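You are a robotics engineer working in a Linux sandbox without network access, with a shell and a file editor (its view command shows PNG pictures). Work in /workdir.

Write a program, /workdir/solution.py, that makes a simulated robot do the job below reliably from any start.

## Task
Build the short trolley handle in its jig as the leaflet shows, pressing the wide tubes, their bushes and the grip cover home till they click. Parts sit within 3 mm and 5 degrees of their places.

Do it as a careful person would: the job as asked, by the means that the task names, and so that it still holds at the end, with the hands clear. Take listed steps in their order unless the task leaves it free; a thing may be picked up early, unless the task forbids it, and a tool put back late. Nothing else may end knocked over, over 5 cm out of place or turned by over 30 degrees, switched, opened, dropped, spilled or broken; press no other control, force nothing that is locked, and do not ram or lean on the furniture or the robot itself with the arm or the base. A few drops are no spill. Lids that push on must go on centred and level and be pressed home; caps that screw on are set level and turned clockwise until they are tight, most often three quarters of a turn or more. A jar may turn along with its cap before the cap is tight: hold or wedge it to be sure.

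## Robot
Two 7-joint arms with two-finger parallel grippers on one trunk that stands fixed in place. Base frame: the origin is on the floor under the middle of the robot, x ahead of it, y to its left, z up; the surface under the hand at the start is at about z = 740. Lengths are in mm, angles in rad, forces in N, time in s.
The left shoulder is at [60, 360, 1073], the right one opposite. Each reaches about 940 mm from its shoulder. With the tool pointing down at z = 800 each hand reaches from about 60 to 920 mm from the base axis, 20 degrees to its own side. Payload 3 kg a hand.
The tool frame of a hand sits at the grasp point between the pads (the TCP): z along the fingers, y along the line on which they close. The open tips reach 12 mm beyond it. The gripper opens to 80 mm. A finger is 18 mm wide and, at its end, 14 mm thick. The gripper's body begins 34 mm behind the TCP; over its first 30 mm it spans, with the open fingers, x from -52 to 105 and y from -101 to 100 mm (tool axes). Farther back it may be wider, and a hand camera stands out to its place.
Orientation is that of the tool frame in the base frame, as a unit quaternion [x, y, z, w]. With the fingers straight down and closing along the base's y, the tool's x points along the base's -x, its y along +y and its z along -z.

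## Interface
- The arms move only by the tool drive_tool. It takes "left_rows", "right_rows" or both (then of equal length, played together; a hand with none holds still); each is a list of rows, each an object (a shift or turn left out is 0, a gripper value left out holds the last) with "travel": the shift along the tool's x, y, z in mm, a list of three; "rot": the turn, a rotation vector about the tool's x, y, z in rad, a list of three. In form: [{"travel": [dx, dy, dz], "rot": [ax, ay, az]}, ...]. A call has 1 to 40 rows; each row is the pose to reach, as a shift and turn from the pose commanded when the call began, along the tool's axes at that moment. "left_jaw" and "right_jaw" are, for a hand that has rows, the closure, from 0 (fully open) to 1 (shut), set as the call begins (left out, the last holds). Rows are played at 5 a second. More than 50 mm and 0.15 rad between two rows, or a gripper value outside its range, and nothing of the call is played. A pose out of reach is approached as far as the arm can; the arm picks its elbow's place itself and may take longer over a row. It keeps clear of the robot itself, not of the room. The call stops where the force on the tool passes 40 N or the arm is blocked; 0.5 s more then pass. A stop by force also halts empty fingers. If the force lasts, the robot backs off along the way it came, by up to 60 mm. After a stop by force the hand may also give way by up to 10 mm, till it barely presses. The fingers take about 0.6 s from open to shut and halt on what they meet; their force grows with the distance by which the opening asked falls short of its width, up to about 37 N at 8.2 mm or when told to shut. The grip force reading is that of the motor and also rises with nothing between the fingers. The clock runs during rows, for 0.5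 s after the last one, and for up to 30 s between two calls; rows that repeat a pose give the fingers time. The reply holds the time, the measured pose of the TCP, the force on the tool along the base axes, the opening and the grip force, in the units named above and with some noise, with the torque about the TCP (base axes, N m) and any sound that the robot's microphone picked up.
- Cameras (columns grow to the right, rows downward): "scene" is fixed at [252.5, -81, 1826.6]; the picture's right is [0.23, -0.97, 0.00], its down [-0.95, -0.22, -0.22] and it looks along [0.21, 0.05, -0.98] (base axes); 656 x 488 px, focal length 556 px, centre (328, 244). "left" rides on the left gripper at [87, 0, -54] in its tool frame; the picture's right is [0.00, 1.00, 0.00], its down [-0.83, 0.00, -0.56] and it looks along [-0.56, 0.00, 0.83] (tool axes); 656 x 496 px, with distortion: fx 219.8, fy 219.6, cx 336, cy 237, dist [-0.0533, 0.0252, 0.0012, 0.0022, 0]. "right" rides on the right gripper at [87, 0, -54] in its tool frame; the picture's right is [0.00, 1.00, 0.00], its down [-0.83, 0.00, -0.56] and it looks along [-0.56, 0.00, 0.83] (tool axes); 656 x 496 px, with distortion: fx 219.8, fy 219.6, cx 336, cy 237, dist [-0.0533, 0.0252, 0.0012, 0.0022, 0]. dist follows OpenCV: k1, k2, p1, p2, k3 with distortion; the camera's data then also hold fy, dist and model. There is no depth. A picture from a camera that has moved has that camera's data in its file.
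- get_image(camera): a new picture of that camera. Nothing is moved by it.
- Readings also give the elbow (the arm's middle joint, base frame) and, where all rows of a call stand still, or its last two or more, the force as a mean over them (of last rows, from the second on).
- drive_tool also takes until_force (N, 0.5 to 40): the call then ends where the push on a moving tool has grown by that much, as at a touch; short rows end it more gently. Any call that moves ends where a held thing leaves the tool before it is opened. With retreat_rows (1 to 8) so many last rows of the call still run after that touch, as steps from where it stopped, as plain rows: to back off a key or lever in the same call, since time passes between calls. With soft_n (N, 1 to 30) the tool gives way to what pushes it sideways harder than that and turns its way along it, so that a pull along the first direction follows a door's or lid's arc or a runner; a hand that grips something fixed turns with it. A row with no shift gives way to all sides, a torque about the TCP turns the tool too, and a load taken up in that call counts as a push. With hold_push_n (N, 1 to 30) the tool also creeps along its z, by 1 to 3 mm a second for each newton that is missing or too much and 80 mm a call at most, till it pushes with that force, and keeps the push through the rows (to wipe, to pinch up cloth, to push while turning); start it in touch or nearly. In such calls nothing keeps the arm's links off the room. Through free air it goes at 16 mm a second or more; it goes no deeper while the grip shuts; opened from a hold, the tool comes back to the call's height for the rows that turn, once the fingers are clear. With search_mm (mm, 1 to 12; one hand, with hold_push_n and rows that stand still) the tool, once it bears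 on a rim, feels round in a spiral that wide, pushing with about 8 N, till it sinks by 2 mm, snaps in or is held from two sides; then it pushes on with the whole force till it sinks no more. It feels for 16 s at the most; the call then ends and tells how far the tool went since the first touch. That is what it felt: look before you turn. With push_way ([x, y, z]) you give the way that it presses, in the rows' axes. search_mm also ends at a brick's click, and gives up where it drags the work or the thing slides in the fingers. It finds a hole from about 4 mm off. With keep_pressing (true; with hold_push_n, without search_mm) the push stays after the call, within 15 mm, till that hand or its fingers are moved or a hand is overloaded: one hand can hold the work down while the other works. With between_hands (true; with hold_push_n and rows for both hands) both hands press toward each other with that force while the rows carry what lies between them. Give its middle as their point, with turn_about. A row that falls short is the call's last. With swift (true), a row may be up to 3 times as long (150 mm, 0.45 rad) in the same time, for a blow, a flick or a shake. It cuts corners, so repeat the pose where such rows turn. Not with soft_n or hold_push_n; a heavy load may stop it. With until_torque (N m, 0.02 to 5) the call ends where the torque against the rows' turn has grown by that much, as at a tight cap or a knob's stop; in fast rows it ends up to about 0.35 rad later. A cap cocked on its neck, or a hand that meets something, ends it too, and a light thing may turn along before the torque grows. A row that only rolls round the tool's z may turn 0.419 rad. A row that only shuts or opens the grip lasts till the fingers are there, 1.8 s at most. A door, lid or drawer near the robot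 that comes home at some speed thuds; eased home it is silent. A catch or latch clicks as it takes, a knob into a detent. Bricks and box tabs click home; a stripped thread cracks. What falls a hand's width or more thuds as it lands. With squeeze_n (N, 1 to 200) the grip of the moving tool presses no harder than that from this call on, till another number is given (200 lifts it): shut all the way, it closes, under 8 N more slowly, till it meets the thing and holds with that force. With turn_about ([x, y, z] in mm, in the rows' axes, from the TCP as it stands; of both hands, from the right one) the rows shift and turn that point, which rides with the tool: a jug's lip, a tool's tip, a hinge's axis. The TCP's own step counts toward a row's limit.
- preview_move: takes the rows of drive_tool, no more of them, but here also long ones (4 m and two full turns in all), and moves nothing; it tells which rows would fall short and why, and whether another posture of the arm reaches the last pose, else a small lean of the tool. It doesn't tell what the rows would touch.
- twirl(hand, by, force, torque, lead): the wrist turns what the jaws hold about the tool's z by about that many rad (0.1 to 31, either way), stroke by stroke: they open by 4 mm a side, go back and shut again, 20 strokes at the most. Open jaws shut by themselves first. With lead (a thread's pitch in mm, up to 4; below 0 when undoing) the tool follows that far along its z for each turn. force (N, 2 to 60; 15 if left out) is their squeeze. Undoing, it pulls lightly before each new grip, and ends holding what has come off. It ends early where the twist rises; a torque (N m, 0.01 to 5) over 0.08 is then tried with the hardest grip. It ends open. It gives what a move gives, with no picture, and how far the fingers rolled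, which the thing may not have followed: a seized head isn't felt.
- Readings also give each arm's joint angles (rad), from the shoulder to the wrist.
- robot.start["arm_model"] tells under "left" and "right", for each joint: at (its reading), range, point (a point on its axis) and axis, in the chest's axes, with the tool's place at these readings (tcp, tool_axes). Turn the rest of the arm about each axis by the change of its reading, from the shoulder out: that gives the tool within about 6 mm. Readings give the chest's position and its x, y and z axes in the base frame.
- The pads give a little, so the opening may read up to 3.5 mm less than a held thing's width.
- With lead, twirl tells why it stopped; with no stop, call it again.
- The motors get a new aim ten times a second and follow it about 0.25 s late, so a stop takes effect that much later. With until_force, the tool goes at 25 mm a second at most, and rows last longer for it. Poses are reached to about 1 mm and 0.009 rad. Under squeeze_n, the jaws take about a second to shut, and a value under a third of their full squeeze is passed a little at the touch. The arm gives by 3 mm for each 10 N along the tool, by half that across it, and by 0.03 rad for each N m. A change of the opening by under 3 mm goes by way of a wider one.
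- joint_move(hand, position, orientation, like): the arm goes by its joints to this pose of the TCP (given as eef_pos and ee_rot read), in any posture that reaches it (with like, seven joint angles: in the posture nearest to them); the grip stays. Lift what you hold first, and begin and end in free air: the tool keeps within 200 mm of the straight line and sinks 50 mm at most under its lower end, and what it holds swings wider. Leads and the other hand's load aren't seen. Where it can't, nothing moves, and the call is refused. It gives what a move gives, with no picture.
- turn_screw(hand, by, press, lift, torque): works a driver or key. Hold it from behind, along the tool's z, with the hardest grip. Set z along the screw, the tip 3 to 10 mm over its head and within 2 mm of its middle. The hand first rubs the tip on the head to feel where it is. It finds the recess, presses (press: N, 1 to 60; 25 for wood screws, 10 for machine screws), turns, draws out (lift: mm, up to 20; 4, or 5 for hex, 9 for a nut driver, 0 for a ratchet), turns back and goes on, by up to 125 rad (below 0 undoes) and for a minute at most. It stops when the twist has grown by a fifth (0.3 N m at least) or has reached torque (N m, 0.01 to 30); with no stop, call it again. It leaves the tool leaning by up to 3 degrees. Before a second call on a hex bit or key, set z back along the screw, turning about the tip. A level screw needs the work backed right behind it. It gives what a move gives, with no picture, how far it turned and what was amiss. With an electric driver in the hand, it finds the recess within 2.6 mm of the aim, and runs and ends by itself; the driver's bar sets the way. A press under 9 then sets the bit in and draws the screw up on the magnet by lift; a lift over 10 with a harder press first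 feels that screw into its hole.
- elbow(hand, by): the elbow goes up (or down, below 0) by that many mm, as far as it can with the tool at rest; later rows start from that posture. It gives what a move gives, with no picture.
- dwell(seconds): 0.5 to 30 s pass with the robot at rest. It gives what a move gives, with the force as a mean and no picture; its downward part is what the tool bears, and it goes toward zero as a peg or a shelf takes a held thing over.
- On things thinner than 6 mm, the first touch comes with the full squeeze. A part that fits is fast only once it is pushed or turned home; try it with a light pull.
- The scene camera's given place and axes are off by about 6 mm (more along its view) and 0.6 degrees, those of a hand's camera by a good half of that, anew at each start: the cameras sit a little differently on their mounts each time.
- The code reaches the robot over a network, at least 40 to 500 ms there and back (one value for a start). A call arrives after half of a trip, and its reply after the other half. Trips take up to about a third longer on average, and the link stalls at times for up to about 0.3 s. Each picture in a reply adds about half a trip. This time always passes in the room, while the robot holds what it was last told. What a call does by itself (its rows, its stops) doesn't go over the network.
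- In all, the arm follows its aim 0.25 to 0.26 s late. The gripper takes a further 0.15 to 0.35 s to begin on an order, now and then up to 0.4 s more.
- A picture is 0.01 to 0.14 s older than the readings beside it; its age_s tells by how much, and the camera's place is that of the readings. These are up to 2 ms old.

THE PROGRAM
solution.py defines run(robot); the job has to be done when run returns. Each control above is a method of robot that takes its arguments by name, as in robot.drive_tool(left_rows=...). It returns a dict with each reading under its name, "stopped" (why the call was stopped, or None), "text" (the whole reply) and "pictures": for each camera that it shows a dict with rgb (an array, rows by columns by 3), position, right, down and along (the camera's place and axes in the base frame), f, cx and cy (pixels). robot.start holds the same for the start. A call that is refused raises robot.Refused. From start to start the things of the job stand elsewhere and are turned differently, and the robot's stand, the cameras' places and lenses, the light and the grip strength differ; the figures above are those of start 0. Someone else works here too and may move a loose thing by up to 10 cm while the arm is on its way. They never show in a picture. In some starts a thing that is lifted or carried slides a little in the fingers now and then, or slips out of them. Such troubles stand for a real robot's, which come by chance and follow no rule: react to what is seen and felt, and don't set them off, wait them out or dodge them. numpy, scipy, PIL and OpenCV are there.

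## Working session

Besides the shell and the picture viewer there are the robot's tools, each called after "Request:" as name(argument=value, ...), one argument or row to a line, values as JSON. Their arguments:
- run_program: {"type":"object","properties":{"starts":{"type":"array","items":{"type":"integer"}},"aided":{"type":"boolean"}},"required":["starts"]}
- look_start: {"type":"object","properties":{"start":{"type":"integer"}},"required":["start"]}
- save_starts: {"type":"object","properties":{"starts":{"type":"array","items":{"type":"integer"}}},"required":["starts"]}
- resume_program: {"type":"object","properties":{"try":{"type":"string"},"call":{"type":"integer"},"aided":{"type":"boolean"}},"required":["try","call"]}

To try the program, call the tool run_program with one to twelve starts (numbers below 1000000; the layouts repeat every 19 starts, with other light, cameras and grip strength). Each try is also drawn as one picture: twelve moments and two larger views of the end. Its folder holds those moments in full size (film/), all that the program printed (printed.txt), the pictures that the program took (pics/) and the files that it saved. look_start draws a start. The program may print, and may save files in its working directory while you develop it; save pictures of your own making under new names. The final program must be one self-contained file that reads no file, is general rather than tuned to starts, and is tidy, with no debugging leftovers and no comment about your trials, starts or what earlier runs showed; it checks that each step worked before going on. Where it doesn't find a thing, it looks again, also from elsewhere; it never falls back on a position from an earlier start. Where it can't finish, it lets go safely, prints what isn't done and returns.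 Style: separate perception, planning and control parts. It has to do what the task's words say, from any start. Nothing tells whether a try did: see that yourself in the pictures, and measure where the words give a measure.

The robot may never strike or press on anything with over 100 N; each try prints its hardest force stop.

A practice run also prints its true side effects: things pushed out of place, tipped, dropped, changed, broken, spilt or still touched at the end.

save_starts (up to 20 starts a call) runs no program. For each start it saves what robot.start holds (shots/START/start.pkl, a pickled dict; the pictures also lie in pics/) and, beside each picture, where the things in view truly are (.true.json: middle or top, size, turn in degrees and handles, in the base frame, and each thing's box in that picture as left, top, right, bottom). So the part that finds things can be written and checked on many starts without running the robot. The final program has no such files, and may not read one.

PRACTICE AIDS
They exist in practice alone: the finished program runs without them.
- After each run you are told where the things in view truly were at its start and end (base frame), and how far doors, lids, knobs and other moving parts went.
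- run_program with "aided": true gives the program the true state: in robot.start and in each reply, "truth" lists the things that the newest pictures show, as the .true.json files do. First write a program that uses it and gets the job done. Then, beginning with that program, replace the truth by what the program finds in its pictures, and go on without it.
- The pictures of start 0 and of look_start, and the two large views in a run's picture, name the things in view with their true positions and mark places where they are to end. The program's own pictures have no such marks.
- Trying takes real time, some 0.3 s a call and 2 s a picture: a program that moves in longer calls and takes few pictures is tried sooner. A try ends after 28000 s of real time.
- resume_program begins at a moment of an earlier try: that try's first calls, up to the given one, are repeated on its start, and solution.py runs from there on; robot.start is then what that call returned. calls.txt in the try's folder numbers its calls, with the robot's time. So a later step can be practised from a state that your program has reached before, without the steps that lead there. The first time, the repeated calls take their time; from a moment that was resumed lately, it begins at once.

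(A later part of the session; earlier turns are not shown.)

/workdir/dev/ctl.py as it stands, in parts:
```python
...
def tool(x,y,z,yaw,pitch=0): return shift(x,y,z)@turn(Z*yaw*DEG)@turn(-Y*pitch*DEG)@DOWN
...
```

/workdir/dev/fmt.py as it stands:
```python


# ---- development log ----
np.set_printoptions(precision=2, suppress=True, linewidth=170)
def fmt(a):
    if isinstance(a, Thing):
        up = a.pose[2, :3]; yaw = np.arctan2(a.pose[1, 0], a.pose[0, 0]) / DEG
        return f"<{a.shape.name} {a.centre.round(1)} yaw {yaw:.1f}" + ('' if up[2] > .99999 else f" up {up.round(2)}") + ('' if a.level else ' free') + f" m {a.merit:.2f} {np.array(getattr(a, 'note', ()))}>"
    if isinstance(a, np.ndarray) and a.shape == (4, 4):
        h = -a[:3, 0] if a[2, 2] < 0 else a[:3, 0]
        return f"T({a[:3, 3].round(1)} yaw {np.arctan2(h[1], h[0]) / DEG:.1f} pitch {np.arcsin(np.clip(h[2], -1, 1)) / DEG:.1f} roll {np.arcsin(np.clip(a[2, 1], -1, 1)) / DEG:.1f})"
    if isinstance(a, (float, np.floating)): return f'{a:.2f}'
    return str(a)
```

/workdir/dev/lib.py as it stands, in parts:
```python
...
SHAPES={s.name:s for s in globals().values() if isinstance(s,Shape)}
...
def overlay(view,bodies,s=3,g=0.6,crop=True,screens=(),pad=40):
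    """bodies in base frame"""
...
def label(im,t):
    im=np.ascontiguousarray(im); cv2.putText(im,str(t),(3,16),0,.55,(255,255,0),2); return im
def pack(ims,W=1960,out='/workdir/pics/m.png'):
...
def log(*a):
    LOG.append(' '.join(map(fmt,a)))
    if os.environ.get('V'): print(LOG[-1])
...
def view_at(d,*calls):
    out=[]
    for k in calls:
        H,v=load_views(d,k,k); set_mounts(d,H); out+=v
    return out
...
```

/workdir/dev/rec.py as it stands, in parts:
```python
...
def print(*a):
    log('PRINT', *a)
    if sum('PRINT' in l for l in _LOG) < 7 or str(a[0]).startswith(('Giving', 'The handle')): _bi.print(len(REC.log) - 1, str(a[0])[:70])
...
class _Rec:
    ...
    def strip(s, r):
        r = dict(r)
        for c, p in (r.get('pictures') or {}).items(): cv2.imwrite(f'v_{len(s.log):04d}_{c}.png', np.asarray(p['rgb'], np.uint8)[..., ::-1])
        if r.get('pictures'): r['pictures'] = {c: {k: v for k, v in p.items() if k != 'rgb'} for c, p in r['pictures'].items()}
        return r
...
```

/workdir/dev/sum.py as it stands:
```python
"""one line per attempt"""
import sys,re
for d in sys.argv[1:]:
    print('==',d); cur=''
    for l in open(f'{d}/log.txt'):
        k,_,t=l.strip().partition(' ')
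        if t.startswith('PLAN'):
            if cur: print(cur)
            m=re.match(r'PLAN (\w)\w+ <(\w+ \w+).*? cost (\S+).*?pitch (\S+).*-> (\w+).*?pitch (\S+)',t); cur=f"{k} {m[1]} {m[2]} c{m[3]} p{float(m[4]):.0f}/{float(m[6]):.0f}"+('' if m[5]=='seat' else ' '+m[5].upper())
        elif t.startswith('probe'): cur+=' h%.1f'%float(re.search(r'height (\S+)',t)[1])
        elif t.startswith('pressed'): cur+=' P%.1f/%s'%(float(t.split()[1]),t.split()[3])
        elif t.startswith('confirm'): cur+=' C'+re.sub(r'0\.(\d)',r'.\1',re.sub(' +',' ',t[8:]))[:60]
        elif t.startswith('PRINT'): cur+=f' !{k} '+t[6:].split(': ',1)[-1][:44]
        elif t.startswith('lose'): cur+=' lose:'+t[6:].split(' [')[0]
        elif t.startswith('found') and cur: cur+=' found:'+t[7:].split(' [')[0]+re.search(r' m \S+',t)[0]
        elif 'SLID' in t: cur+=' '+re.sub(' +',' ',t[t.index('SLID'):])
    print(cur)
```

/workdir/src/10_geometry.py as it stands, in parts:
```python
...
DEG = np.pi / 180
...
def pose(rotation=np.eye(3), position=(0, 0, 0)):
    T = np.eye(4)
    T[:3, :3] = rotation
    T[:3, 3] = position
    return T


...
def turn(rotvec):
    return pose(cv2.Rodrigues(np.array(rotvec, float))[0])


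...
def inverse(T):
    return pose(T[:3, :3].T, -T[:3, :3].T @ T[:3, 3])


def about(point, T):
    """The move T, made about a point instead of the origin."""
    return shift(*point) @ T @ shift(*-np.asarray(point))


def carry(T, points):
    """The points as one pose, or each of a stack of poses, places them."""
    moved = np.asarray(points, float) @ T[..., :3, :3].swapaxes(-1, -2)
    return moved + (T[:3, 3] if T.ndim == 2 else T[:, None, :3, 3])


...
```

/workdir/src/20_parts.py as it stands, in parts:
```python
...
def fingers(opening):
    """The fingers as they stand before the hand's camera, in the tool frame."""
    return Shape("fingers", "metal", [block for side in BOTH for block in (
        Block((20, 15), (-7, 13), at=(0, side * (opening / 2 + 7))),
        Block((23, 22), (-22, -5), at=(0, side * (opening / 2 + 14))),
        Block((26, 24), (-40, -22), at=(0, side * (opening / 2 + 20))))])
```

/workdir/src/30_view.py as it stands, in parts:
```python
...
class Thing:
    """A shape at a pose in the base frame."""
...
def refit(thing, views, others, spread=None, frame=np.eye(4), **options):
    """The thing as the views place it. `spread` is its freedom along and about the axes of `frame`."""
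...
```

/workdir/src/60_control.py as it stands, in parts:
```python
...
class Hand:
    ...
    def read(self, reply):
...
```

Request:
run_program(
  starts=[0,1,4,6,7,11,14,16],
  aided=true,
)

```text
start 0: the program ran to its end; ended at 1075 s after 501 calls; force stops 0; side effects: none; picture: runs/019_start0/film.png
truly, at the start (base frame, mm): foot bracket middle [419.0, 268.0, 757.0], turned -96.0 degrees; top bezel middle [505.0, 308.0, 746.0], turned -88.0 degrees; grip shell middle [577.0, 226.0, 762.0], turned 88.0 degrees; button bar middle [444.0, -226.0, 750.0], turned 174.0 degrees; narrow tube middle [576.0, -276.0, 808.0], turned -88.0 degrees; push rod middle [579.0, -336.0, 800.0], turned -88.0 degrees; return spring middle [460.0, -271.0, 751.0], turned 56.0 degrees; narrow tube middle [636.0, -274.0, 808.0], turned -88.0 degrees; push rod middle [639.0, -334.0, 800.0], turned -88.0 degrees; return spring middle [786.0, -329.0, 751.0], turned -7.0 degrees; grip cover middle [677.0, 150.0, 749.0], turned 68.0 degrees; wide tube middle [627.0, -130.0, 780.0], turned -136.0 degrees; guide bush middle [414.0, -67.0, 751.0], turned 110.0 degrees; wide tube middle [712.0, -20.0, 780.0], turned 39.0 degrees; guide bush middle [734.0, -306.0, 751.0], turned 178.0 degrees; spring stand middle [495.0, -352.0, 748.0], turned -90.0 degrees
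truly, at the end (base frame, mm): foot bracket middle [535.0, 0.0, 767.0], turned -90.0 degrees; top bezel middle [534.0, 1.0, 854.0], turned -90.0 degrees; grip shell middle [535.0, 0.0, 896.0], turned 90.0 degrees; button bar middle [535.0, 0.0, 922.0], turned -90.0 degrees; narrow tube middle [535.0, -69.0, 826.0], turned -90.0 degrees; narrow tube middle [535.0, 71.0, 826.0], turned -90.0 degrees; grip cover middle [535.0, 0.0, 914.0], turned 90.0 degrees; wide tube middle [535.0, -70.0, 806.0], turned -90.0 degrees; guide bush middle [535.0, -70.0, 849.0], turned 90.0 degrees; wide tube middle [535.0, 70.0, 806.0], turned 90.0 degrees; guide bush middle [535.0, 70.0, 849.0], turned -90.0 degrees
215 guide bush: the part does not go in
392 push rod: the part lies otherwise than it seemed
426 push rod: the part lies otherwise than it seemed
501 The handle is built.
502 calls, real 1031 s, robot 846 s, cpu 100 s

start 1: the program ran to its end; ended at 1277 s after 618 calls; force stops 0; side effects: none; picture: runs/019_start1/film.png
truly, at the start (base frame, mm): foot bracket middle [503.0, 475.0, 757.0], turned -95.0 degrees; top bezel middle [594.0, 476.0, 746.0], turned -85.0 degrees; grip shell middle [663.0, 481.0, 762.0], turned -87.0 degrees; button bar middle [801.0, -263.0, 750.0], turned -134.0 degrees; narrow tube middle [711.0, -67.0, 808.0], turned -83.0 degrees; push rod middle [718.0, -126.0, 800.0], turned -83.0 degrees; return spring middle [583.0, -38.0, 751.0], turned -164.0 degrees; narrow tube middle [770.0, -60.0, 808.0], turned -83.0 degrees; push rod middle [777.0, -119.0, 800.0], turned -83.0 degrees; return spring middle [815.0, 112.0, 751.0], turned -149.0 degrees; grip cover middle [808.0, 365.0, 749.0], turned -89.0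 degrees; wide tube middle [599.0, 22.0, 750.0], turned -82.0 degrees; guide bush middle [524.0, 302.0, 751.0], turned 48.0 degrees; wide tube middle [530.0, 241.0, 780.0], turned -151.0 degrees; guide bush middle [525.0, -290.0, 751.0], turned 58.0 degrees; spring stand middle [595.0, -152.0, 748.0], turned -90.0 degrees
truly, at the end (base frame, mm): foot bracket middle [636.0, 199.0, 767.0], turned -90.0 degrees; top bezel middle [594.0, 476.0, 746.0], turned -85.0 degrees; grip shell middle [663.0, 481.0, 762.0], turned -87.0 degrees; button bar middle [801.0, -263.0, 750.0], turned -134.0 degrees; narrow tube middle [711.0, -67.0, 808.0], turned -83.0 degrees; push rod middle [718.0, -126.0, 800.0], turned -83.0 degrees; return spring middle [583.0, -38.0, 751.0], turned -164.0 degrees; narrow tube middle [770.0, -60.0, 808.0], turned -83.0 degrees; push rod middle [777.0, -119.0, 800.0], turned -83.0 degrees; return spring middle [815.0, 112.0, 751.0], turned -149.0 degrees; grip cover middle [808.0, 365.0, 749.0], turned -89.0 degrees; wide tube middle [636.0, 129.0, 806.0], turned -90.0 degrees; guide bush middle [638.0, 643.0, 751.0], turned 60.0 degrees; wide tube middle [636.0, 269.0, 806.0], turned -91.0 degrees; guide bush middle [525.0, -290.0, 751.0], turned 58.0 degrees
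179 guide bush: the part has slid in the fingers
181 guide bush: the part has slid in the fingers
239 guide bush: the part does not go in
298 guide bush: the part does not go in
357 guide bush: the part does not go in
416 guide bush: the part does not go in
617 Giving up: the guide bush could not be fitted
619 calls, real 1119 s, robot 947 s, cpu 95 s

start 4: the program ran to its end; ended at 2102 s after 957 calls; force stops 0; side effects: none; picture: runs/019_start4/film.png
truly, at the start (base frame, mm): foot bracket middle [461.0, 416.0, 757.0], turned -97.0 degrees; top bezel middle [543.0, 446.0, 746.0], turned -97.0 degrees; grip shell middle [621.0, 451.0, 762.0], turned -85.0 degrees; button bar middle [476.0, 129.0, 750.0], turned -80.0 degrees; narrow tube middle [640.0, -87.0, 808.0], turned -99.0 degrees; push rod middle [630.0, -146.0, 800.0], turned -99.0 degrees; return spring middle [855.0, -73.0, 751.0], turned 35.0 degrees; narrow tube middle [699.0, -96.0, 808.0], turned -99.0 degrees; push rod middle [689.0, -156.0, 800.0], turned -99.0 degrees; return spring middle [412.0, 230.0, 751.0], turned 169.0 degrees; grip cover middle [722.0, 440.0, 749.0], turned -107.0 degrees; wide tube middle [697.0, -254.0, 750.0], turned 19.0 degrees; guide bush middle [748.0, 90.0, 751.0], turned 97.0 degrees; wide tube middle [744.0, 306.0, 780.0], turned 133.0 degrees; guide bush middle [515.0, -260.0, 751.0], turned -95.0 degrees; tube stand middle [670.0, -88.0, 755.0], turned -99.0 degrees
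truly, at the end (base frame, mm): foot bracket middle [585.0, 199.0, 767.0], turned -90.0 degrees; top bezel middle [543.0, 446.0, 746.0], turned -97.0 degrees; grip shell middle [621.0, 451.0, 762.0], turned -85.0 degrees; button bar middle [606.0, 663.0, 750.0], turned -30.0 degrees; narrow tube middle [585.0, 129.0, 826.0], turned -90.0 degrees; push rod middle [630.0, -146.0, 800.0], turned -99.0 degrees; return spring middle [855.0, -73.0, 751.0], turned 35.0 degrees; narrow tube middle [586.0, 181.0, 822.0], turned -90.0 degrees; push rod middle [689.0, -156.0, 800.0], turned -99.0 degrees; return spring middle [412.0, 230.0, 751.0], turned 169.0 degrees; grip cover middle [722.0, 440.0, 749.0], turned -107.0 degrees; wide tube middle [585.0, 269.0, 806.0], turned 90.0 degrees; guide bush middle [585.0, 129.0, 850.0], turned 90.0 degrees; wide tube middle [585.0, 129.0, 806.0], turned 90.0 degrees; guide bush middle [585.0, 269.0, 849.0], turned -90.0 degrees
84 foot bracket: the part has slid in the fingers
197 guide bush: the part has slid in the fingers
220 guide bush: no click was heard
228 guide bush: the part lies otherwise than it seemed
244 guide bush: the part has slid in the fingers
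268 guide bush: the part slipped out of the fingers
955 Giving up: the narrow tube could not be fitted
958 calls, real 1721 s, robot 1250 s, cpu 377 s

start 6: the program ran to its end; ended at 1540 s after 868 calls; force stops 0; side effects: none; picture: runs/019_start6/film.png
truly, at the start (base frame, mm): foot bracket middle [514.0, 313.0, 757.0], turned 100.0 degrees; top bezel middle [619.0, 428.0, 746.0], turned -92.0 degrees; grip shell middle [781.0, 242.0, 762.0], turned 89.0 degrees; button bar middle [517.0, -177.0, 750.0], turned -72.0 degrees; narrow tube middle [679.0, -111.0, 808.0], turned -96.0 degrees; push rod middle [673.0, -171.0, 800.0], turned -96.0 degrees; return spring middle [497.0, 97.0, 751.0], turned -175.0 degrees; narrow tube middle [739.0, -118.0, 808.0], turned -96.0 degrees; push rod middle [733.0, -177.0, 800.0], turned -96.0 degrees; return spring middle [846.0, 5.0, 751.0], turned 19.0 degrees; grip cover middle [709.0, 335.0, 749.0], turned 100.0 degrees; wide tube middle [822.0, -65.0, 780.0], turned -14.0 degrees; guide bush middle [609.0, -292.0, 751.0], turned 126.0 degrees; wide tube middle [833.0, 165.0, 780.0], turned 176.0 degrees; guide bush middle [749.0, 82.0, 751.0], turned -49.0 degrees; spring stand middle [595.0, -202.0, 748.0], turned -90.0 degrees
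truly, at the end (base frame, mm): foot bracket middle [636.0, 150.0, 767.0], turned 90.0 degrees; top bezel middle [638.0, 567.0, 746.0], turned -30.0 degrees; grip shell middle [781.0, 242.0, 762.0], turned 89.0 degrees; button bar middle [517.0, -177.0, 750.0], turned -72.0 degrees; narrow tube middle [636.0, 150.0, 813.0], turned -90.0 degrees; push rod middle [673.0, -171.0, 800.0], turned -96.0 degrees; return spring middle [497.0, 97.0, 751.0], turned -175.0 degrees; narrow tube middle [636.0, 79.0, 826.0], turned -90.0 degrees; push rod middle [733.0, -177.0, 800.0], turned -96.0 degrees; return spring middle [846.0, 5.0, 751.0], turned 19.0 degrees; grip cover middle [709.0, 335.0, 749.0], turned 100.0 degrees; wide tube middle [636.0, 220.0, 806.0], turned 90.0 degrees; guide bush middle [636.0, 220.0, 849.0], turned 89.0 degrees; wide tube middle [636.0, 80.0, 806.0], turned 91.0 degrees; guide bush middle [636.0, 80.0, 849.0], turned -90.0 degrees
175 guide bush: the part is not where it was
265 narrow tube: the part has slid in the fingers
324 top bezel: the part does not go in
361 top bezel: the part does not go in
398 top bezel: the part does not go in
466 top bezel: the part does not go in
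862 Giving up: the top bezel could not be fitted
869 calls, real 1334 s, robot 1128 s, cpu 118 s

start 7: the program ran to its end; ended at 963 s after 510 calls; force stops 0; side effects: none; picture: runs/019_start7/film.png
truly, at the start (base frame, mm): foot bracket middle [514.0, 402.0, 757.0], turned -87.0 degrees; top bezel middle [590.0, 443.0, 746.0], turned 83.0 degrees; grip shell middle [667.0, 355.0, 762.0], turned -89.0 degrees; button bar middle [516.0, -85.0, 750.0], turned 94.0 degrees; narrow tube middle [713.0, -146.0, 808.0], turned -72.0 degrees; push rod middle [731.0, -203.0, 800.0], turned -72.0 degrees; return spring middle [535.0, -207.0, 751.0], turned 10.0 degrees; narrow tube middle [770.0, -128.0, 808.0], turned -72.0 degrees; push rod middle [788.0, -185.0, 800.0], turned -72.0 degrees; return spring middle [551.0, 26.0, 751.0], turned -168.0 degrees; grip cover middle [857.0, 269.0, 749.0], turned 30.0 degrees; wide tube middle [600.0, -106.0, 780.0], turned -90.0 degrees; guide bush middle [486.0, 66.0, 751.0], turned 47.0 degrees; wide tube middle [529.0, 126.0, 750.0], turned 83.0 degrees; guide bush middle [610.0, -366.0, 751.0], turned -116.0 degrees; spring stand middle [595.0, -252.0, 748.0], turned -90.0 degrees
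truly, at the end (base frame, mm): foot bracket middle [635.0, 100.0, 767.0], turned -90.0 degrees; top bezel middle [636.0, 100.0, 854.0], turned 90.0 degrees; grip shell middle [635.0, 100.0, 896.0], turned -90.0 degrees; button bar middle [635.0, 100.0, 922.0], turned 90.0 degrees; narrow tube middle [635.0, 169.0, 826.0], turned -90.0 degrees; grip cover middle [635.0, 100.0, 914.0], turned -90.0 degrees; wide tube middle [635.0, 30.0, 806.0], turned -90.0 degrees; guide bush middle [636.0, 170.0, 849.0], turned 90.0 degrees; wide tube middle [636.0, 170.0, 806.0], turned 90.0 degrees; guide bush middle [635.0, 30.0, 849.0], turned -90.0 degrees
95 foot bracket: the part slipped out of the fingers
126 foot bracket: the part has slid in the fingers
192 guide bush: the part is not where it was
427 push rod: the part has slid in the fingers
453 push rod: the part has slid in the fingers
510 The handle is built.
511 calls, real 974 s, robot 770 s, cpu 123 s

start 11: the program ran to its end; ended at 2836 s after 1100 calls; force stops 0; side effects: th bush1 on the floor; picture: runs/019_start11/film.png
truly, at the start (base frame, mm): foot bracket middle [495.0, 427.0, 757.0], turned -91.0 degrees; top bezel middle [580.0, 436.0, 746.0], turned -83.0 degrees; grip shell middle [692.0, 502.0, 762.0], turned -77.0 degrees; button bar middle [517.0, 112.0, 750.0], turned 71.0 degrees; narrow tube middle [705.0, -84.0, 808.0], turned -97.0 degrees; push rod middle [698.0, -144.0, 800.0], turned -97.0 degrees; return spring middle [604.0, -232.0, 751.0], turned -43.0 degrees; narrow tube middle [765.0, -92.0, 808.0], turned -97.0 degrees; push rod middle [757.0, -151.0, 800.0], turned -97.0 degrees; return spring middle [704.0, 116.0, 751.0], turned 24.0 degrees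; grip cover middle [760.0, 295.0, 749.0], turned -126.0 degrees; wide tube middle [838.0, -107.0, 780.0], turned -177.0 degrees; guide bush middle [726.0, -277.0, 751.0], turned 57.0 degrees; wide tube middle [885.0, -40.0, 780.0], turned -164.0 degrees; guide bush middle [754.0, 157.0, 751.0], turned 126.0 degrees; spring stand middle [595.0, -152.0, 748.0], turned -90.0 degrees
truly, at the end (base frame, mm): foot bracket middle [635.0, 200.0, 767.0], turned -90.0 degrees; top bezel middle [580.0, 436.0, 746.0], turned -83.0 degrees; grip shell middle [692.0, 502.0, 762.0], turned -77.0 degrees; button bar middle [517.0, 112.0, 750.0], turned 71.0 degrees; narrow tube middle [705.0, -84.0, 808.0], turned -97.0 degrees; push rod middle [698.0, -144.0, 800.0], turned -97.0 degrees; return spring middle [604.0, -232.0, 751.0], turned -43.0 degrees; narrow tube middle [765.0, -92.0, 808.0], turned -97.0 degrees; push rod middle [757.0, -151.0, 800.0], turned -97.0 degrees; return spring middle [557.0, -25.0, 751.0], turned 115.0 degrees; grip cover middle [760.0, 295.0, 749.0], turned -126.0 degrees; wide tube middle [635.0, 270.0, 806.0], turned -90.0 degrees; guide bush middle [635.0, 130.0, 849.0], turned 89.0 degrees; wide tube middle [635.0, 130.0, 806.0], turned -90.0 degrees; guide bush middle [283.0, 276.0, 11.0], turned -35.0 degrees; leaflet middle [981.0, 289.0, 873.0], turned -80.0 degrees
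100 foot bracket: the part slipped out of the fingers
221 guide bush: the part has slid in the fingers
279 guide bush: the part does not go in
282 guide bush: the part has slid in the fingers
284 guide bush: the part has slid in the fingers
287 guide bush: the part has slid in the fingers
orners], corners)
    ~~~~~~~~~~~^^^^^^^^^^^^^^^^^^^^^^^^^^^^^^^^^^^^^^^^^^^^^^^^^^^^^^^^^^^^^
                 for row in (*self.arm.line(start, corner, stride), corner)], **options)
                 ^^^^^^^^^^^^^^^^^^^^^^^^^^^^^^^^^^^^^^^^^^^^^^^^^^^^^^^^^^^^^^^^^^^^^^^
  File "solution.py", line 1728, in follow
    if self.drive(poses[:count], **options):
       ~~~~~~~~~~^^^^^^^^^^^^^^^^^^^^^^^^^^
  File "solution.py", line 1672, in drive
    reply = self.robot.drive_tool(**options)
  File "solution.py", line 2133, in call
    if len(s.log) > CALL_LIMIT: raise RuntimeError('too many calls')
                                ^^^^^^^^^^^^^^^^^^^^^^^^^^^^^^^^^^^^
RuntimeError: too many calls

1101 calls, real 2594 s, robot 1594 s, cpu 919 s

start 14: the program ran to its end; ended at 941 s after 523 calls; force stops 0; side effects: none; picture: runs/019_start14/film.png
truly, at the start (base frame, mm): foot bracket middle [409.0, 374.0, 757.0], turned -98.0 degrees; top bezel middle [508.0, 340.0, 746.0], turned -90.0 degrees; grip shell middle [636.0, 345.0, 762.0], turned -91.0 degrees; button bar middle [495.0, -191.0, 750.0], turned -8.0 degrees; narrow tube middle [624.0, -193.0, 808.0], turned -90.0 degrees; push rod middle [624.0, -253.0, 800.0], turned -90.0 degrees; return spring middle [431.0, -466.0, 751.0], turned -81.0 degrees; narrow tube middle [684.0, -193.0, 808.0], turned -90.0 degrees; push rod middle [684.0, -253.0, 800.0], turned -90.0 degrees; return spring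 middle [510.0, -440.0, 751.0], turned 0.0 degrees; grip cover middle [709.0, 193.0, 749.0], turned -97.0 degrees; wide tube middle [644.0, -340.0, 755.0], turned 166.0 degrees; guide bush middle [570.0, -341.0, 751.0], turned -156.0 degrees; wide tube middle [658.0, 15.0, 780.0], turned 30.0 degrees; guide bush middle [675.0, -355.0, 751.0], turned 171.0 degrees; tube stand middle [654.0, -189.0, 755.0], turned -90.0 degrees
truly, at the end (base frame, mm): foot bracket middle [535.0, 50.0, 767.0], turned -90.0 degrees; top bezel middle [535.0, 50.0, 854.0], turned -90.0 degrees; grip shell middle [535.0, 50.0, 896.0], turned -90.0 degrees; button bar middle [536.0, 50.0, 922.0], turned 90.0 degrees; narrow tube middle [535.0, -20.0, 826.0], turned -90.0 degrees; narrow tube middle [535.0, 120.0, 826.0], turned -90.0 degrees; grip cover middle [535.0, 50.0, 914.0], turned -90.0 degrees; wide tube middle [535.0, 120.0, 806.0], turned -90.0 degrees; guide bush middle [535.0, -20.0, 849.0], turned -90.0 degrees; wide tube middle [535.0, -20.0, 806.0], turned 90.0 degrees; guide bush middle [535.0, 120.0, 849.0], turned -90.0 degrees
149 wide tube: it found no way there; nothing moved
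364 return spring: the part is not where it was
523 The handle is built.
524 calls, real 980 s, robot 794 s, cpu 97 s

start 16: the program ran to its end; ended at 1081 s after 526 calls; force stops 0; side effects: none; picture: runs/019_start16/film.png
truly, at the start (base frame, mm): foot bracket middle [626.0, 118.0, 757.0], turned -126.0 degrees; top bezel middle [629.0, 332.0, 746.0], turned -80.0 degrees; grip shell middle [720.0, 329.0, 762.0], turned -90.0 degrees; button bar middle [634.0, -196.0, 750.0], turned -78.0 degrees; narrow tube middle [786.0, -196.0, 808.0], turned -98.0 degrees; push rod middle [778.0, -255.0, 800.0], turned -98.0 degrees; return spring middle [698.0, -211.0, 751.0], turned 79.0 degrees; narrow tube middle [846.0, -204.0, 808.0], turned -98.0 degrees; push rod middle [837.0, -264.0, 800.0], turned -98.0 degrees; grip cover middle [855.0, 352.0, 749.0], turned -162.0 degrees; wide tube middle [892.0, 100.0, 780.0], turned 164.0 degrees; guide bush middle [613.0, -29.0, 751.0], turned 23.0 degrees; wide tube middle [582.0, -82.0, 780.0], turned -107.0 degrees; guide bush middle [637.0, -393.0, 751.0], turned -106.0 degrees; spring stand middle [695.0, -302.0, 748.0], turned -90.0 degrees
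truly, at the end (base frame, mm): foot bracket middle [736.0, 50.0, 767.0], turned -90.0 degrees; top bezel middle [735.0, 50.0, 854.0], turned -90.0 degrees; grip shell middle [736.0, 49.0, 896.0], turned -90.0 degrees; button bar middle [736.0, 50.0, 922.0], turned -90.0 degrees; narrow tube middle [736.0, -20.0, 826.0], turned -90.0 degrees; grip cover middle [736.0, 49.0, 914.0], turned 90.0 degrees; wide tube middle [735.0, -20.0, 806.0], turned 90.0 degrees; wide tube middle [736.0, 120.0, 806.0], turned -90.0 degrees; guide bush middle [735.0, -20.0, 849.0], turned -90.0 degrees
251 top bezel: the part has slid in the fingers
299 return spring: the part slipped out of the fingers
332 return spring: the part has slid in the fingers
470 grip cover: the part slipped out of the fingers
526 The handle is built.
527 calls, real 1095 s, robot 884 s, cpu 123 s
```

```bash
cd /workdir; python dev/sum.py runs/019_start1 | cut -c1-230 | head -14; python dev/sum.py runs/019_start4 | cut -c1-250 | head -24;  python dev/sum.py runs/019_start6 | cut -c1-230 | head -12; python dev/sum.py runs/019_start11 | cut -c1-230 | head -16; cat dev/inhand.py
```

```text
== runs/019_start1
76 l foot bracket c2.37 p-0/-0 h2.0 P-0.3/0 C[.76 .59 .53 .54]
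101 l wide tube c0.36 p-0/0 h-0.0 P-1.2/1 C[.76 .65 .61 .58]
129 l wide tube c4.74 p-45/45 h15.8 h17.4 h0.1 P-0.7/1 C[.6 .54 .48 .45]
166 l guide bush c0.17 p-0/-0 SLID [-1.3 4.9 25.4] !179 the part has slid in the fingers
179 l guide bush c0.34 p0/25 SLID [-0. 2.2 6.3] !181 the part has slid in the fingers
181 l guide bush c0.56 p25/32 h5.8 h5.7 h5.8 h5.6 h5.8 h5.9 h5.7 h5.9 h5.9 h5.9 h5.7 !239 the part does not go in
239 l guide bush c0.70 p32/32 h5.3 h5.2 h5.3 h5.3 h5.3 h5.4 h5.4 h5.5 h5.3 h5.3 h5.4 !298 the part does not go in
298 l guide bush c3.51 p31/32 h5.6 h5.8 h5.6 h5.7 h5.8 h5.8 h5.7 h5.8 h5.6 h5.7 h5.7 !357 the part does not go in
357 l guide bush c3.68 p32/32 h5.6 h5.9 h5.6 h5.7 h5.7 h5.7 h5.8 h5.6 h5.7 h5.7 h5.7 !416 the part does not go in
416 l guide bush c2.33 p31/30 ASIDE SLID [-0.4 -0.6 3.6] found:guide bush m 0.73
438 l guide bush c0.37 p-0/-0 SLID [-1.4 5.2 25.5] !451 the part has slid in the fingers
451 l guide bush c1.76 p-0/25 ASIDE SLID [-0.3 2. 14.3] !453 the part has slid in the fingers
453 l guide bush c4.13 p25/40 h5.8 h5.7 h5.9 h5.7 h5.7 h5.7 h5.8 h5.8 h5.8 h5.7 h5.7 !512 the part does not go in
== runs/019_start4
70 l button bar c0.28 p-0/-0 ASIDE SLID [-0. 2.3 -0. ] !84 the part has slid in the fingers
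84 l button bar c0.09 p-0/-0 ASIDE found:button bar m 0.78
105 l foot bracket c2.04 p-0/-0 h1.2 P1.2/0 C[.78 .64 .56 .53]
130 l wide tube c0.24 p-0/-0 h0.7 P-0.5/1 C[.76 .67 .58 .55]
154 r wide tube c4.80 p-45/45 h1.3 P-0.0/1 C[.73 .66 .58 .56]
182 l guide bush c0.48 p-0/-0 SLID [-0.9 1. 13.9] !197 the part has slid in the fingers
197 l guide bush c0.16 p-0/14 SLID [ 0.4 2.1 -0. ] h8.0 h8.0 h8.2 h8.2 h8.0 h-0.2 P0.5/0 !220 no click was heard
220 l guide bush c0.34 p-0/-0 !228 the part lies otherwise than it seemed
228 l guide bush c0.43 p13/1 SLID [-0.6 2.3 8.9] !244 the part has slid in the fingers
244 l guide bush c0.12 p1/10 h0.5 P-0.8/1 C[.59 .54 .42 .35]
255 l guide bush c1.10 p-0/-0 !268 the part slipped out of the fingers found:guide bush m 0.80
284 r guide bush c4.95 p24/64 RELAY !299 the part slipped out of the fingers found:guide bush m 0.78
367 r guide bush c4.29 p24/24 h0.1 P0.1/1 C[.68 .47 .4 .38]
392 l narrow tube c0.95 p-0/-0 h-0.5 P-0.4/0 C[.33 .22 .24 .2 ]
420 l narrow tube c1.02 p6/6 SLID [-0.7 5.2 24.8] !436 the part has slid in the fingers
436 l narrow tube c0.43 p6/30 h-0.6 P-0.9/0 C[.14 .15 .17 .1 ] !448 the part does not sit in its place found:narrow tube m 0.55 lose:narrow tube !545 the part is not to be found, or not to be go found:narrow tube m 0.56 lose:narrow tube !562 the part
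== runs/019_start6
59 l foot bracket c1.81 p-0/-0 h0.4 P0.4/0 C[.69 .6 .59 .55]
82 l wide tube c0.48 p6/6 h1.9 P0.6/1 C[.74 .65 .59 .58]
104 r wide tube c1.30 p13/13 h0.3 P0.1/1 C[.62 .6 .56 .54]
128 l guide bush c0.34 p-0/-0 h6.7 h6.7 h7.2 h7.8 h0.0 P0.0/1 C[.75 .58 .53 .46]
168 r guide bush c2.18 p6/6 lose:guide bush !175 the part is not where it was found:guide bush m 0.73
191 r guide bush c2.18 p6/6 h7.8 h7.4 h7.3 h0.3 P0.4/1 C[.65 .51 .5 .42]
224 r narrow tube c0.94 p-0/1 h0.1 P0.1/0 C[.58 .48 .46 .48]
248 l narrow tube c1.02 p0/0 SLID [-1.8 8.2 25.7] !265 the part has slid in the fingers
265 l narrow tube c0.33 p0/26 h-1.7 P-2.0/0 C[.23 .28 .23 .17]
277 l top bezel c0.86 p-0/-0 h15.6 h11.4 h11.6 h11.5 h11.5 h12.0 h12.0 h11.8 h11.4 h11.5 h11.5 !324 the part does not go in
324 l top bezel c1.58 p0/-0 h11.5 h11.4 h11.4 h11.6 h11.5 h12.0 h11.7 h11.9 h11.8 h11.7 h11.6 !361 the part does not go in
== runs/019_start11
86 l foot bracket c1.85 p-0/-0 !100 the part slipped out of the fingers found:foot bracket m 0.76
116 l foot bracket c1.85 p-0/-0 h0.3 P0.3/0 C[.76 .63 .6 .59]
139 r wide tube c2.63 p-35/-35 h0.5 P-0.8/1 C[.66 .6 .58 .59]
165 r wide tube c5.48 p-6/86 RELAY
192 l wide tube c0.02 p-0/0 h-0.2 P-0.2/1 C[.64 .62 .57 .58]
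204 l guide bush c0.30 p-0/-0 SLID [-1.4 4.6 25.7] !221 the part has slid in the fingers
221 l guide bush c0.38 p0/26 SLID [ 0.9 2.3 -0. ] h5.1 h5.2 h5.2 h5.1 h5.2 h5.2 h5.1 h5.2 h5.0 h5.2 h5.2 !279 the part does not go in
279 l guide bush c0.51 p26/26 SLID [-1.4 -0.1 14.9] !282 the part has slid in the fingers
282 l guide bush c0.97 p26/41 SLID [ 4.4 6.1 10.6] !284 the part has slid in the fingers
284 l guide bush c2.47 p41/52 SLID [ 3.2 4.1 -10.7] !287 the part has slid in the fingers
287 l guide bush c0.97 p52/41 h-2.4 P-6.4/0 !296 no click was heard
296 l guide bush c0.35 p-0/-0 lose:guide bush !300 the part is not where it was
341 r guide bush c0.52 p-0/-0 h-0.3 P-0.2/1 C[.61 .53 .54 .5 ] found:return spring m 0.52 found:guide bush m 0.44
438 l return spring c1.06 p13/13 ASIDE found:return spring m 0.61 lose:guide bush !474 the part is not to be found, or not to be go found:guide bush m 0.50 lose:guide bush !563 the part is not to be found, or not to be go found:gu
"""true pose of the held part in the tool frame, per call (aided runs)"""
exec(open('/workdir/dev/lib.py').read())
for d in sys.argv[1:]:
    rec=load_rec(d); last={}
    print(d)
    for k,(n,kw,r) in enumerate(rec):
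        if not isinstance(r,dict) or 'left_eef_pos' not in r or not r.get('truth'): continue
        for s in('left','right'):
            if f'{s}_rows' not in kw: continue
            T=pose(Rotation.from_quat(r[s+'_ee_rot']).as_matrix(),r[s+'_eef_pos'])
            if r[s+'_grasp_force']<10 or r[s+'_grip_width']<2: 
                if s in last: print('  ',last.pop(s)[1],f'..{k}')
                continue
            c=[(length(carry(inverse(T),t['centre'])*[1,3,.6]),t) for t in r['truth'] if t['name'] in SHAPES and (s not in last or t['name']==last[s][2])]
            if not c: continue
            t=min(c,key=lambda c:c[0])[1]; p=carry(inverse(T),t['centre'])
            if s not in last: last[s]=[p,f"{k} {s[0]} {t['name']} {p.round(1)} t{t['tilt']}",t['name']]
            elif length(p-last[s][0])>1.8: last[s][0]=p; last[s][1]+=f" |{k} {p.round(1)} t{t['tilt']}"
```

```bash
cd /workdir && python dev/inhand.py runs/019_start{0,1,4,6,7,11,14,16} | grep -E '^runs|\|' | cut -c1-220
```

```text
runs/019_start0
   273 r narrow tube [12.1 -1.7 51.5] t3 |283 [11.7  0.4 51.6] t0 ..284
runs/019_start1
runs/019_start4
   80 l button bar [-1.4  0.6  4.6] t0 |83 [-1.   0.8  7.3] t0 ..89
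runs/019_start6
runs/019_start7
   122 l foot bracket [-0.3 -0.3  2. ] t0 |125 [-0.4 -0.3  5.9] t0 ..134
   221 r guide bush [-0.   0.5 12.4] t0 |224 [-0.3 -0.7 15.2] t0 ..231
   423 r push rod [15.3  0.5 35.5] t0 |425 [21.1  0.2 46.1] t0 ..433
   449 r push rod [14.1  0.2 36.5] t0 |451 [18.  -0.3 45.8] t0 ..459
runs/019_start11
runs/019_start14
runs/019_start16
   247 l top bezel [0.5 0.3 7.2] t0 |250 [ 0.3  0.4 11.9] t0 ..258
   326 r return spring [-4.8 -0.  15.9] t0 |336 [-4.7  0.4 17.7] t1 ..338
```

```bash
cd /workdir && sed -n 80,120p dev/lib.py; cat > dev/t11.py <<'E'
exec(open('/workdir/dev/lib.py').read())
ims=[]
for d in sys.argv[1:]:
    g=None; print(d)
    for l in open(f'{d}/log.txt'):
        k,_,t=l.strip().partition(' ')
        if t.startswith('GRIP'): m=re.match(r'GRIP (\w+ \w+) (\w+) (.*)',t); g=(int(k),SHAPES[m[1]],np.array(eval(m[3])))
        if t.startswith('grasp') and g:
            out=[]
            if g[1].name in os.environ.get('N',g[1].name):
              for v in view_at(d,int(k)):
                held=Thing(g[1],v.tool@inverse(g[2]),False); y=v.tool[:3,1]; fr=pose(np.transpose([np.cross(y,-Z),y,-Z])); pads=carry(v.tool,3*Z); fs=[]
                for a in (0,13,-13,25,-25):
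                    f=refit(Thing(g[1],about(pads,turn(y*a*DEG))@held.pose,False),[v],[],[0,.3,2,0,.05*bool(a),0],fr,reaches=(5,3,2,1.5)); fs.append(f)
                    out.append('%d:%.2f'%(a,f.merit)+(str(f.note.round(2)) if a in(0,25) else ''))
                for f in (fs[0],max(fs[1:],key=lambda f:f.merit)): ims.append(label(overlay(v,[(f.shape,f.pose)],s=2,screens=[(fingers(round(v.opening)),v.tool)],pad=26),k))
                print(k,g[1].name[-6:].rjust(6),*out)
            g=None
pack(ims,1400)
E
N="guide bush narrow tube" python dev/t11.py runs/019_start1 runs/019_start6
```

```text
    for h,T in zip(H.values(),m): h.mount=np.array(T)
def view_at(d,*calls):
    out=[]
    for k in calls:
        H,v=load_views(d,k,k); set_mounts(d,H); out+=v
    return out
load_rec=lru_cache(2)(load_rec)
runs/019_start1
179 e bush 0:0.47[0.64 0.23 0.52] 13:0.36 -13:0.50 25:0.52[0.75 0.   0.29] -25:0.18
451 e bush 0:0.46[0.66 0.22 0.49] 13:0.36 -13:0.39 25:0.47[0.81 0.   0.13] -25:0.18
610 e bush 0:0.50[0.65 0.22 0.57] 13:0.36 -13:0.40 25:0.48[0.81 0.   0.14] -25:0.01
runs/019_start6
142 e bush 0:0.63[0.64 0.04 0.66] 13:0.46 -13:0.35 25:0.51[0.79 0.04 0.28] -25:0.28
204 e bush 0:0.65[0.63 0.01 0.69] 13:0.51 -13:0.45 25:0.47[0.83 0.07 0.18] -25:0.18
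239 w tube 0:0.67[0.91 0.22 0.64] 13:0.37 -13:0.46 25:0.42[0.66 0.26 0.44] -25:0.31
265 w tube 0:0.03[-0.54  0.15  0.74] 13:0.05 -13:-0.13 25:0.19[0.19 0.25 0.44] -25:-0.21
```

View /workdir/pics/m.png

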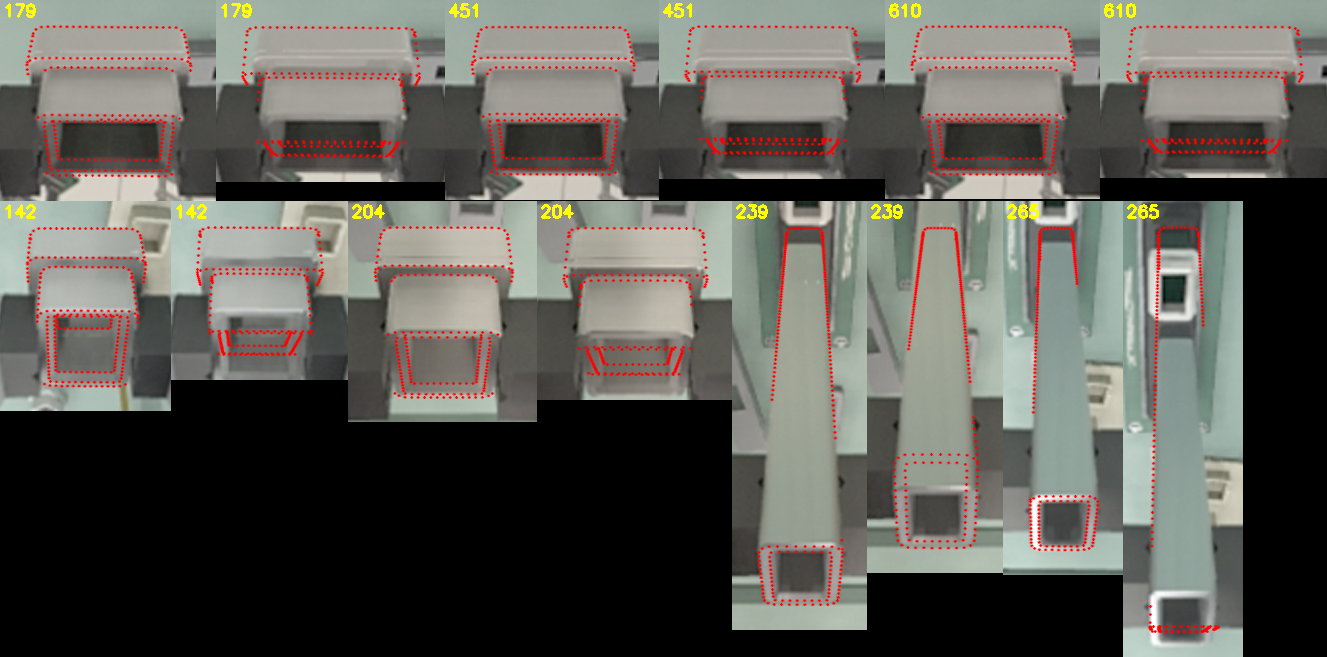

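```bash
cd /workdir && for s in 0 7 14 16; do python dev/sum.py runs/019_start$s | cut -c1-200; done
```

```text
== runs/019_start0
58 l foot bracket c2.42 p-0/-0 h0.2 P0.2/0 C[.76 .58 .53 .53]
81 r wide tube c0.16 p-0/-0 h0.2 P0.4/1 C[.66 .59 .55 .56]
107 l wide tube c0.38 p-0/-0 h0.2 P0.0/1 C[.7 .67 .63 .61]
130 r guide bush c0.39 p-0/-0 h7.1 h0.1 P0.2/1 C[.54 .53 .49 .45]
159 r guide bush c0.64 p-0/-0 h7.0 h6.1 h7.0 h6.2 h6.8 h7.6 h7.3 h7.6 h7.1 h7.2 h7.5 !215 the part does not go in
215 r guide bush c1.81 p0/-0 h6.2 h7.1 h-0.1 P-0.1/1 C[.57 .59 .57 .53]
237 r narrow tube c0.89 p-0/0 h-0.3 P-0.2/0 C[.47 .39 .32 .32]
262 r narrow tube c1.41 p13/13 h0.4 P0.5/0 C[.51 .39 .35 .31]
288 l top bezel c1.73 p-0/-0 h-0.6 P-0.7/0 C[.76 .64 .58 .56]
313 l grip shell c0.29 p-0/-0 h-0.2 P-0.2/0 C[.77 .59 .52 .47]
336 r return spring c1.92 p-0/-0 h-1.4 P-1.4/0 C[.5 .39 .4 .38 .31]
359 r return spring c2.27 p-0/-0 h-0.2 P-0.2/0 C[.49 .45 .42 .42 .37]
384 r push rod c1.90 p-24/-24 !392 the part lies otherwise than it seemed
392 r push rod c1.92 p-6/-8 h-2.5 P-2.5/0 C[.33 .32 .28 .21 .12 .1 .08 .08 .09 .08 .07 .06 .07 .07 .1 .
418 r push rod c2.09 p24/24 !426 the part lies otherwise than it seemed
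426 r push rod c2.09 p24/24 h-2.8 P-2.8/0 C[ .22 .2 .18 .14 .12 .1 .06 .05 .05 .04 .03 .05 .03 0. -.03 
453 r button bar c0.52 p-0/-0 h-0.0 P-0.0/0 C[.65 .51 .49 .38]
475 l grip cover c0.25 p-0/-0 h0.5 P-0.5/1 C[.69 .56 .42 .34] !501 The handle is built.
== runs/019_start7
79 l foot bracket c1.83 p-0/-0 !95 the part slipped out of the fingers found:foot bracket m 0.55
111 l foot bracket c1.62 p-0/-2 SLID [-0.1 4.5 0. ] !126 the part has slid in the fingers
126 l foot bracket c0.01 p-2/-2 h-0.0 P-0.0/0 C[.67 .61 .56 .53]
138 r wide tube c0.40 p-6/-6 h0.7 P-0.5/1 C[.65 .62 .59 .58]
162 l wide tube c4.48 p-45/45 h0.9 P-0.6/1 C[.6 .52 .47 .48]
186 l guide bush c0.22 p-0/-0 lose:guide bush !192 the part is not where it was found:guide bush m 0.75
208 r guide bush c0.35 p-0/-0 SLID [ 0. 2.5 -0. ] h0.2 P0.2/1 C[.65 .59 .58 .53]
235 l guide bush c1.70 p-0/-0 h7.0 h0.0 P0.1/1 C[.76 .53 .44 .34]
267 r narrow tube c0.90 p0/0 h-0.1 P-0.1/0 C[.67 .56 .51 .47]
295 r narrow tube c1.24 p6/6 h0.4 P0.4/0 C[.44 .34 .31 .34]
320 l top bezel c1.95 p-0/-0 h-0.2 P-0.2/0 C[.7 .61 .5 .46]
345 l grip shell c0.31 p-0/-0 h-0.0 P-0.0/0 C[.78 .61 .56 .5 ]
367 r return spring c1.97 p-0/-0 h-0.6 P-0.6/0 C[.4 .4 .37 .36 .25]
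389 l return spring c2.90 p6/6 h0.4 P0.4/0 C[.45 .39 .39 .36 .3 ]
411 r push rod c1.91 p24/24 SLID [ 4. 10.8 0. ] !427 the part has slid in the fingers
427 r push rod c1.00 p24/24 h-2.8 P-2.8/0 C[.29 .27 .24 .16 .2 .16 .17 .17 .16 .11 .11 .09 .08 .07 .04 
437 r push rod c2.41 p24/23 SLID [ 3.3 9.2 -0. ] !453 the part has slid in the fingers
453 r push rod c1.30 p24/24 h-3.6 P-3.6/0 C[ .24 .19 .14 .11 .08 .05 .02 .02 -.04 -.06 -.02 -.02 -.05 -
463 l button bar c0.37 p-0/-0 h0.5 P0.5/0 C[.67 .57 .49 .39]
487 l grip cover c5.31 p-6/-6 h-0.3 P-0.3/1 C[.55 .45 .42 .35] !510 The handle is built.
== runs/019_start14
75 l foot bracket c2.68 p6/6 h1.1 P1.0/0 C[.69 .61 .55 .56]
101 r wide tube c0.35 p-0/-0 h15.7 h0.5 P0.6/1 C[.65 .62 .59 .57]
130 r wide tube c9.21 p-42/45 !149 it found no way there; nothing moved
149 r wide tube c2.57 p30/45 ASIDE found:wide tube m 0.77
171 r wide tube c0.59 p-0/-0 h0.9 P-0.1/1 C[.75 .66 .59 .56]
198 r guide bush c0.34 p-0/-0 h6.4 h7.1 h0.1 P0.1/1 C[.65 .56 .56 .49]
230 r guide bush c0.63 p-0/-0 h1.4 P0.4/1 C[.71 .53 .46 .4 ]
254 r narrow tube c0.87 p-0/-0 h0.2 P0.2/0 C[.43 .34 .32 .32]
285 r narrow tube c1.03 p0/-0 h-0.2 P-0.2/0 C[.48 .36 .37 .35]
309 l top bezel c0.61 p-0/-0 h0.5 P0.5/0 C[.76 .62 .54 .48]
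334 l grip shell c0.30 p-0/-0 h0.0 P0.0/0 C[.7 .59 .54 .49]
357 r return spring c1.92 p-0/-0 lose:return spring !364 the part is not where it was found:return spring m 0.61
380 r return spring c1.92 p-0/-0 h0.2 P0.2/0 C[.41 .43 .39 .35 .27]
404 r return spring c2.43 p-0/-0 h-0.6 P-0.6/0 C[.43 .42 .41 .38 .31]
427 r push rod c1.72 p-24/-24 h-2.1 P-2.1/0 C[.39 .33 .32 .23 .18 .21 .18 .16 .13 .12 .14 .12 .14 .16 .14
453 r push rod c1.86 p24/24 h-2.0 P-2.0/0 C[ .34 .31 .25 .2 .18 .18 .15 .14 .09 .07 .04 .03 .01 -.02 -.
477 r button bar c0.39 p-0/-0 h0.0 P0.0/0 C[.63 .63 .52 .47]
499 l grip cover c2.34 p6/6 h0.5 P0.1/1 C[.86 .57 .41 .36] !523 The handle is built.
== runs/019_start16
57 l foot bracket c1.85 p-0/-0 h0.2 P0.2/0 C[.74 .61 .59 .52]
79 l wide tube c0.41 p-0/-0 h0.4 P0.2/1 C[.75 .64 .58 .57]
103 l wide tube c2.30 p-35/-35 h1.4 P0.6/1 C[.58 .59 .54 .56]
129 l guide bush c0.51 p-0/-0 h7.0 h7.6 h7.4 h8.1 h1.5 P0.0/1 C[.59 .55 .53 .47]
164 r guide bush c0.35 p-0/-0 h0.3 P0.3/1 C[.81 .63 .56 .49]
188 r narrow tube c1.63 p24/24 h0.2 P0.1/0 C[.41 .34 .24 .23]
213 r narrow tube c1.34 p13/13 h0.0 P0.0/0 C[.58 .44 .4 .33]
237 l top bezel c0.30 p-0/-0 SLID [-0. 4.8 0. ] !251 the part has slid in the fingers
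251 l top bezel c0.01 p-0/-0 h-0.2 P-0.2/0 C[.75 .61 .55 .51]
262 l grip shell c0.30 p-0/-0 h0.2 P0.2/0 C[.74 .58 .51 .45]
286 r return spring c2.80 p6/6 !299 the part slipped out of the fingers found:return spring m 0.60
315 r return spring c6.19 p-24/-24 SLID [-1.2 3.3 0. ] !332 the part has slid in the fingers
332 r return spring c1.61 p-24/-24 h-1.6 P-1.6/0 C[.35 .34 .3 .28 .26]
343 r return spring c8.47 p13/46 RELAY
374 l return spring c0.01 p0/0 h0.7 P0.7/0 C[.45 .35 .42 .37 .3 ]
384 r push rod c2.27 p24/24 h-0.9 P-0.9/0 C[ .37 .29 .26 .21 .18 .15 .07 .06 .03 -.01 -0. -.04 -.06 -.0
409 r push rod c2.46 p24/25 h-2.5 P-2.5/0 C[.27 .23 .19 .2 .13 .08 .09 .08 .11 .1 .12 .1 .11 .09 .09 .0
433 r button bar c0.45 p-0/-0 h0.8 P0.8/0 C[.63 .54 .45 .4 ]
457 l grip cover c0.34 p6/6 !470 the part slipped out of the fingers found:grip cover m 0.66
486 l grip cover c5.99 p-6/77 RELAY
513 r grip cover c1.59 p0/13 h1.4 P-0.1/1 C[.76 .52 .37 .29] !526 The handle is built.
```

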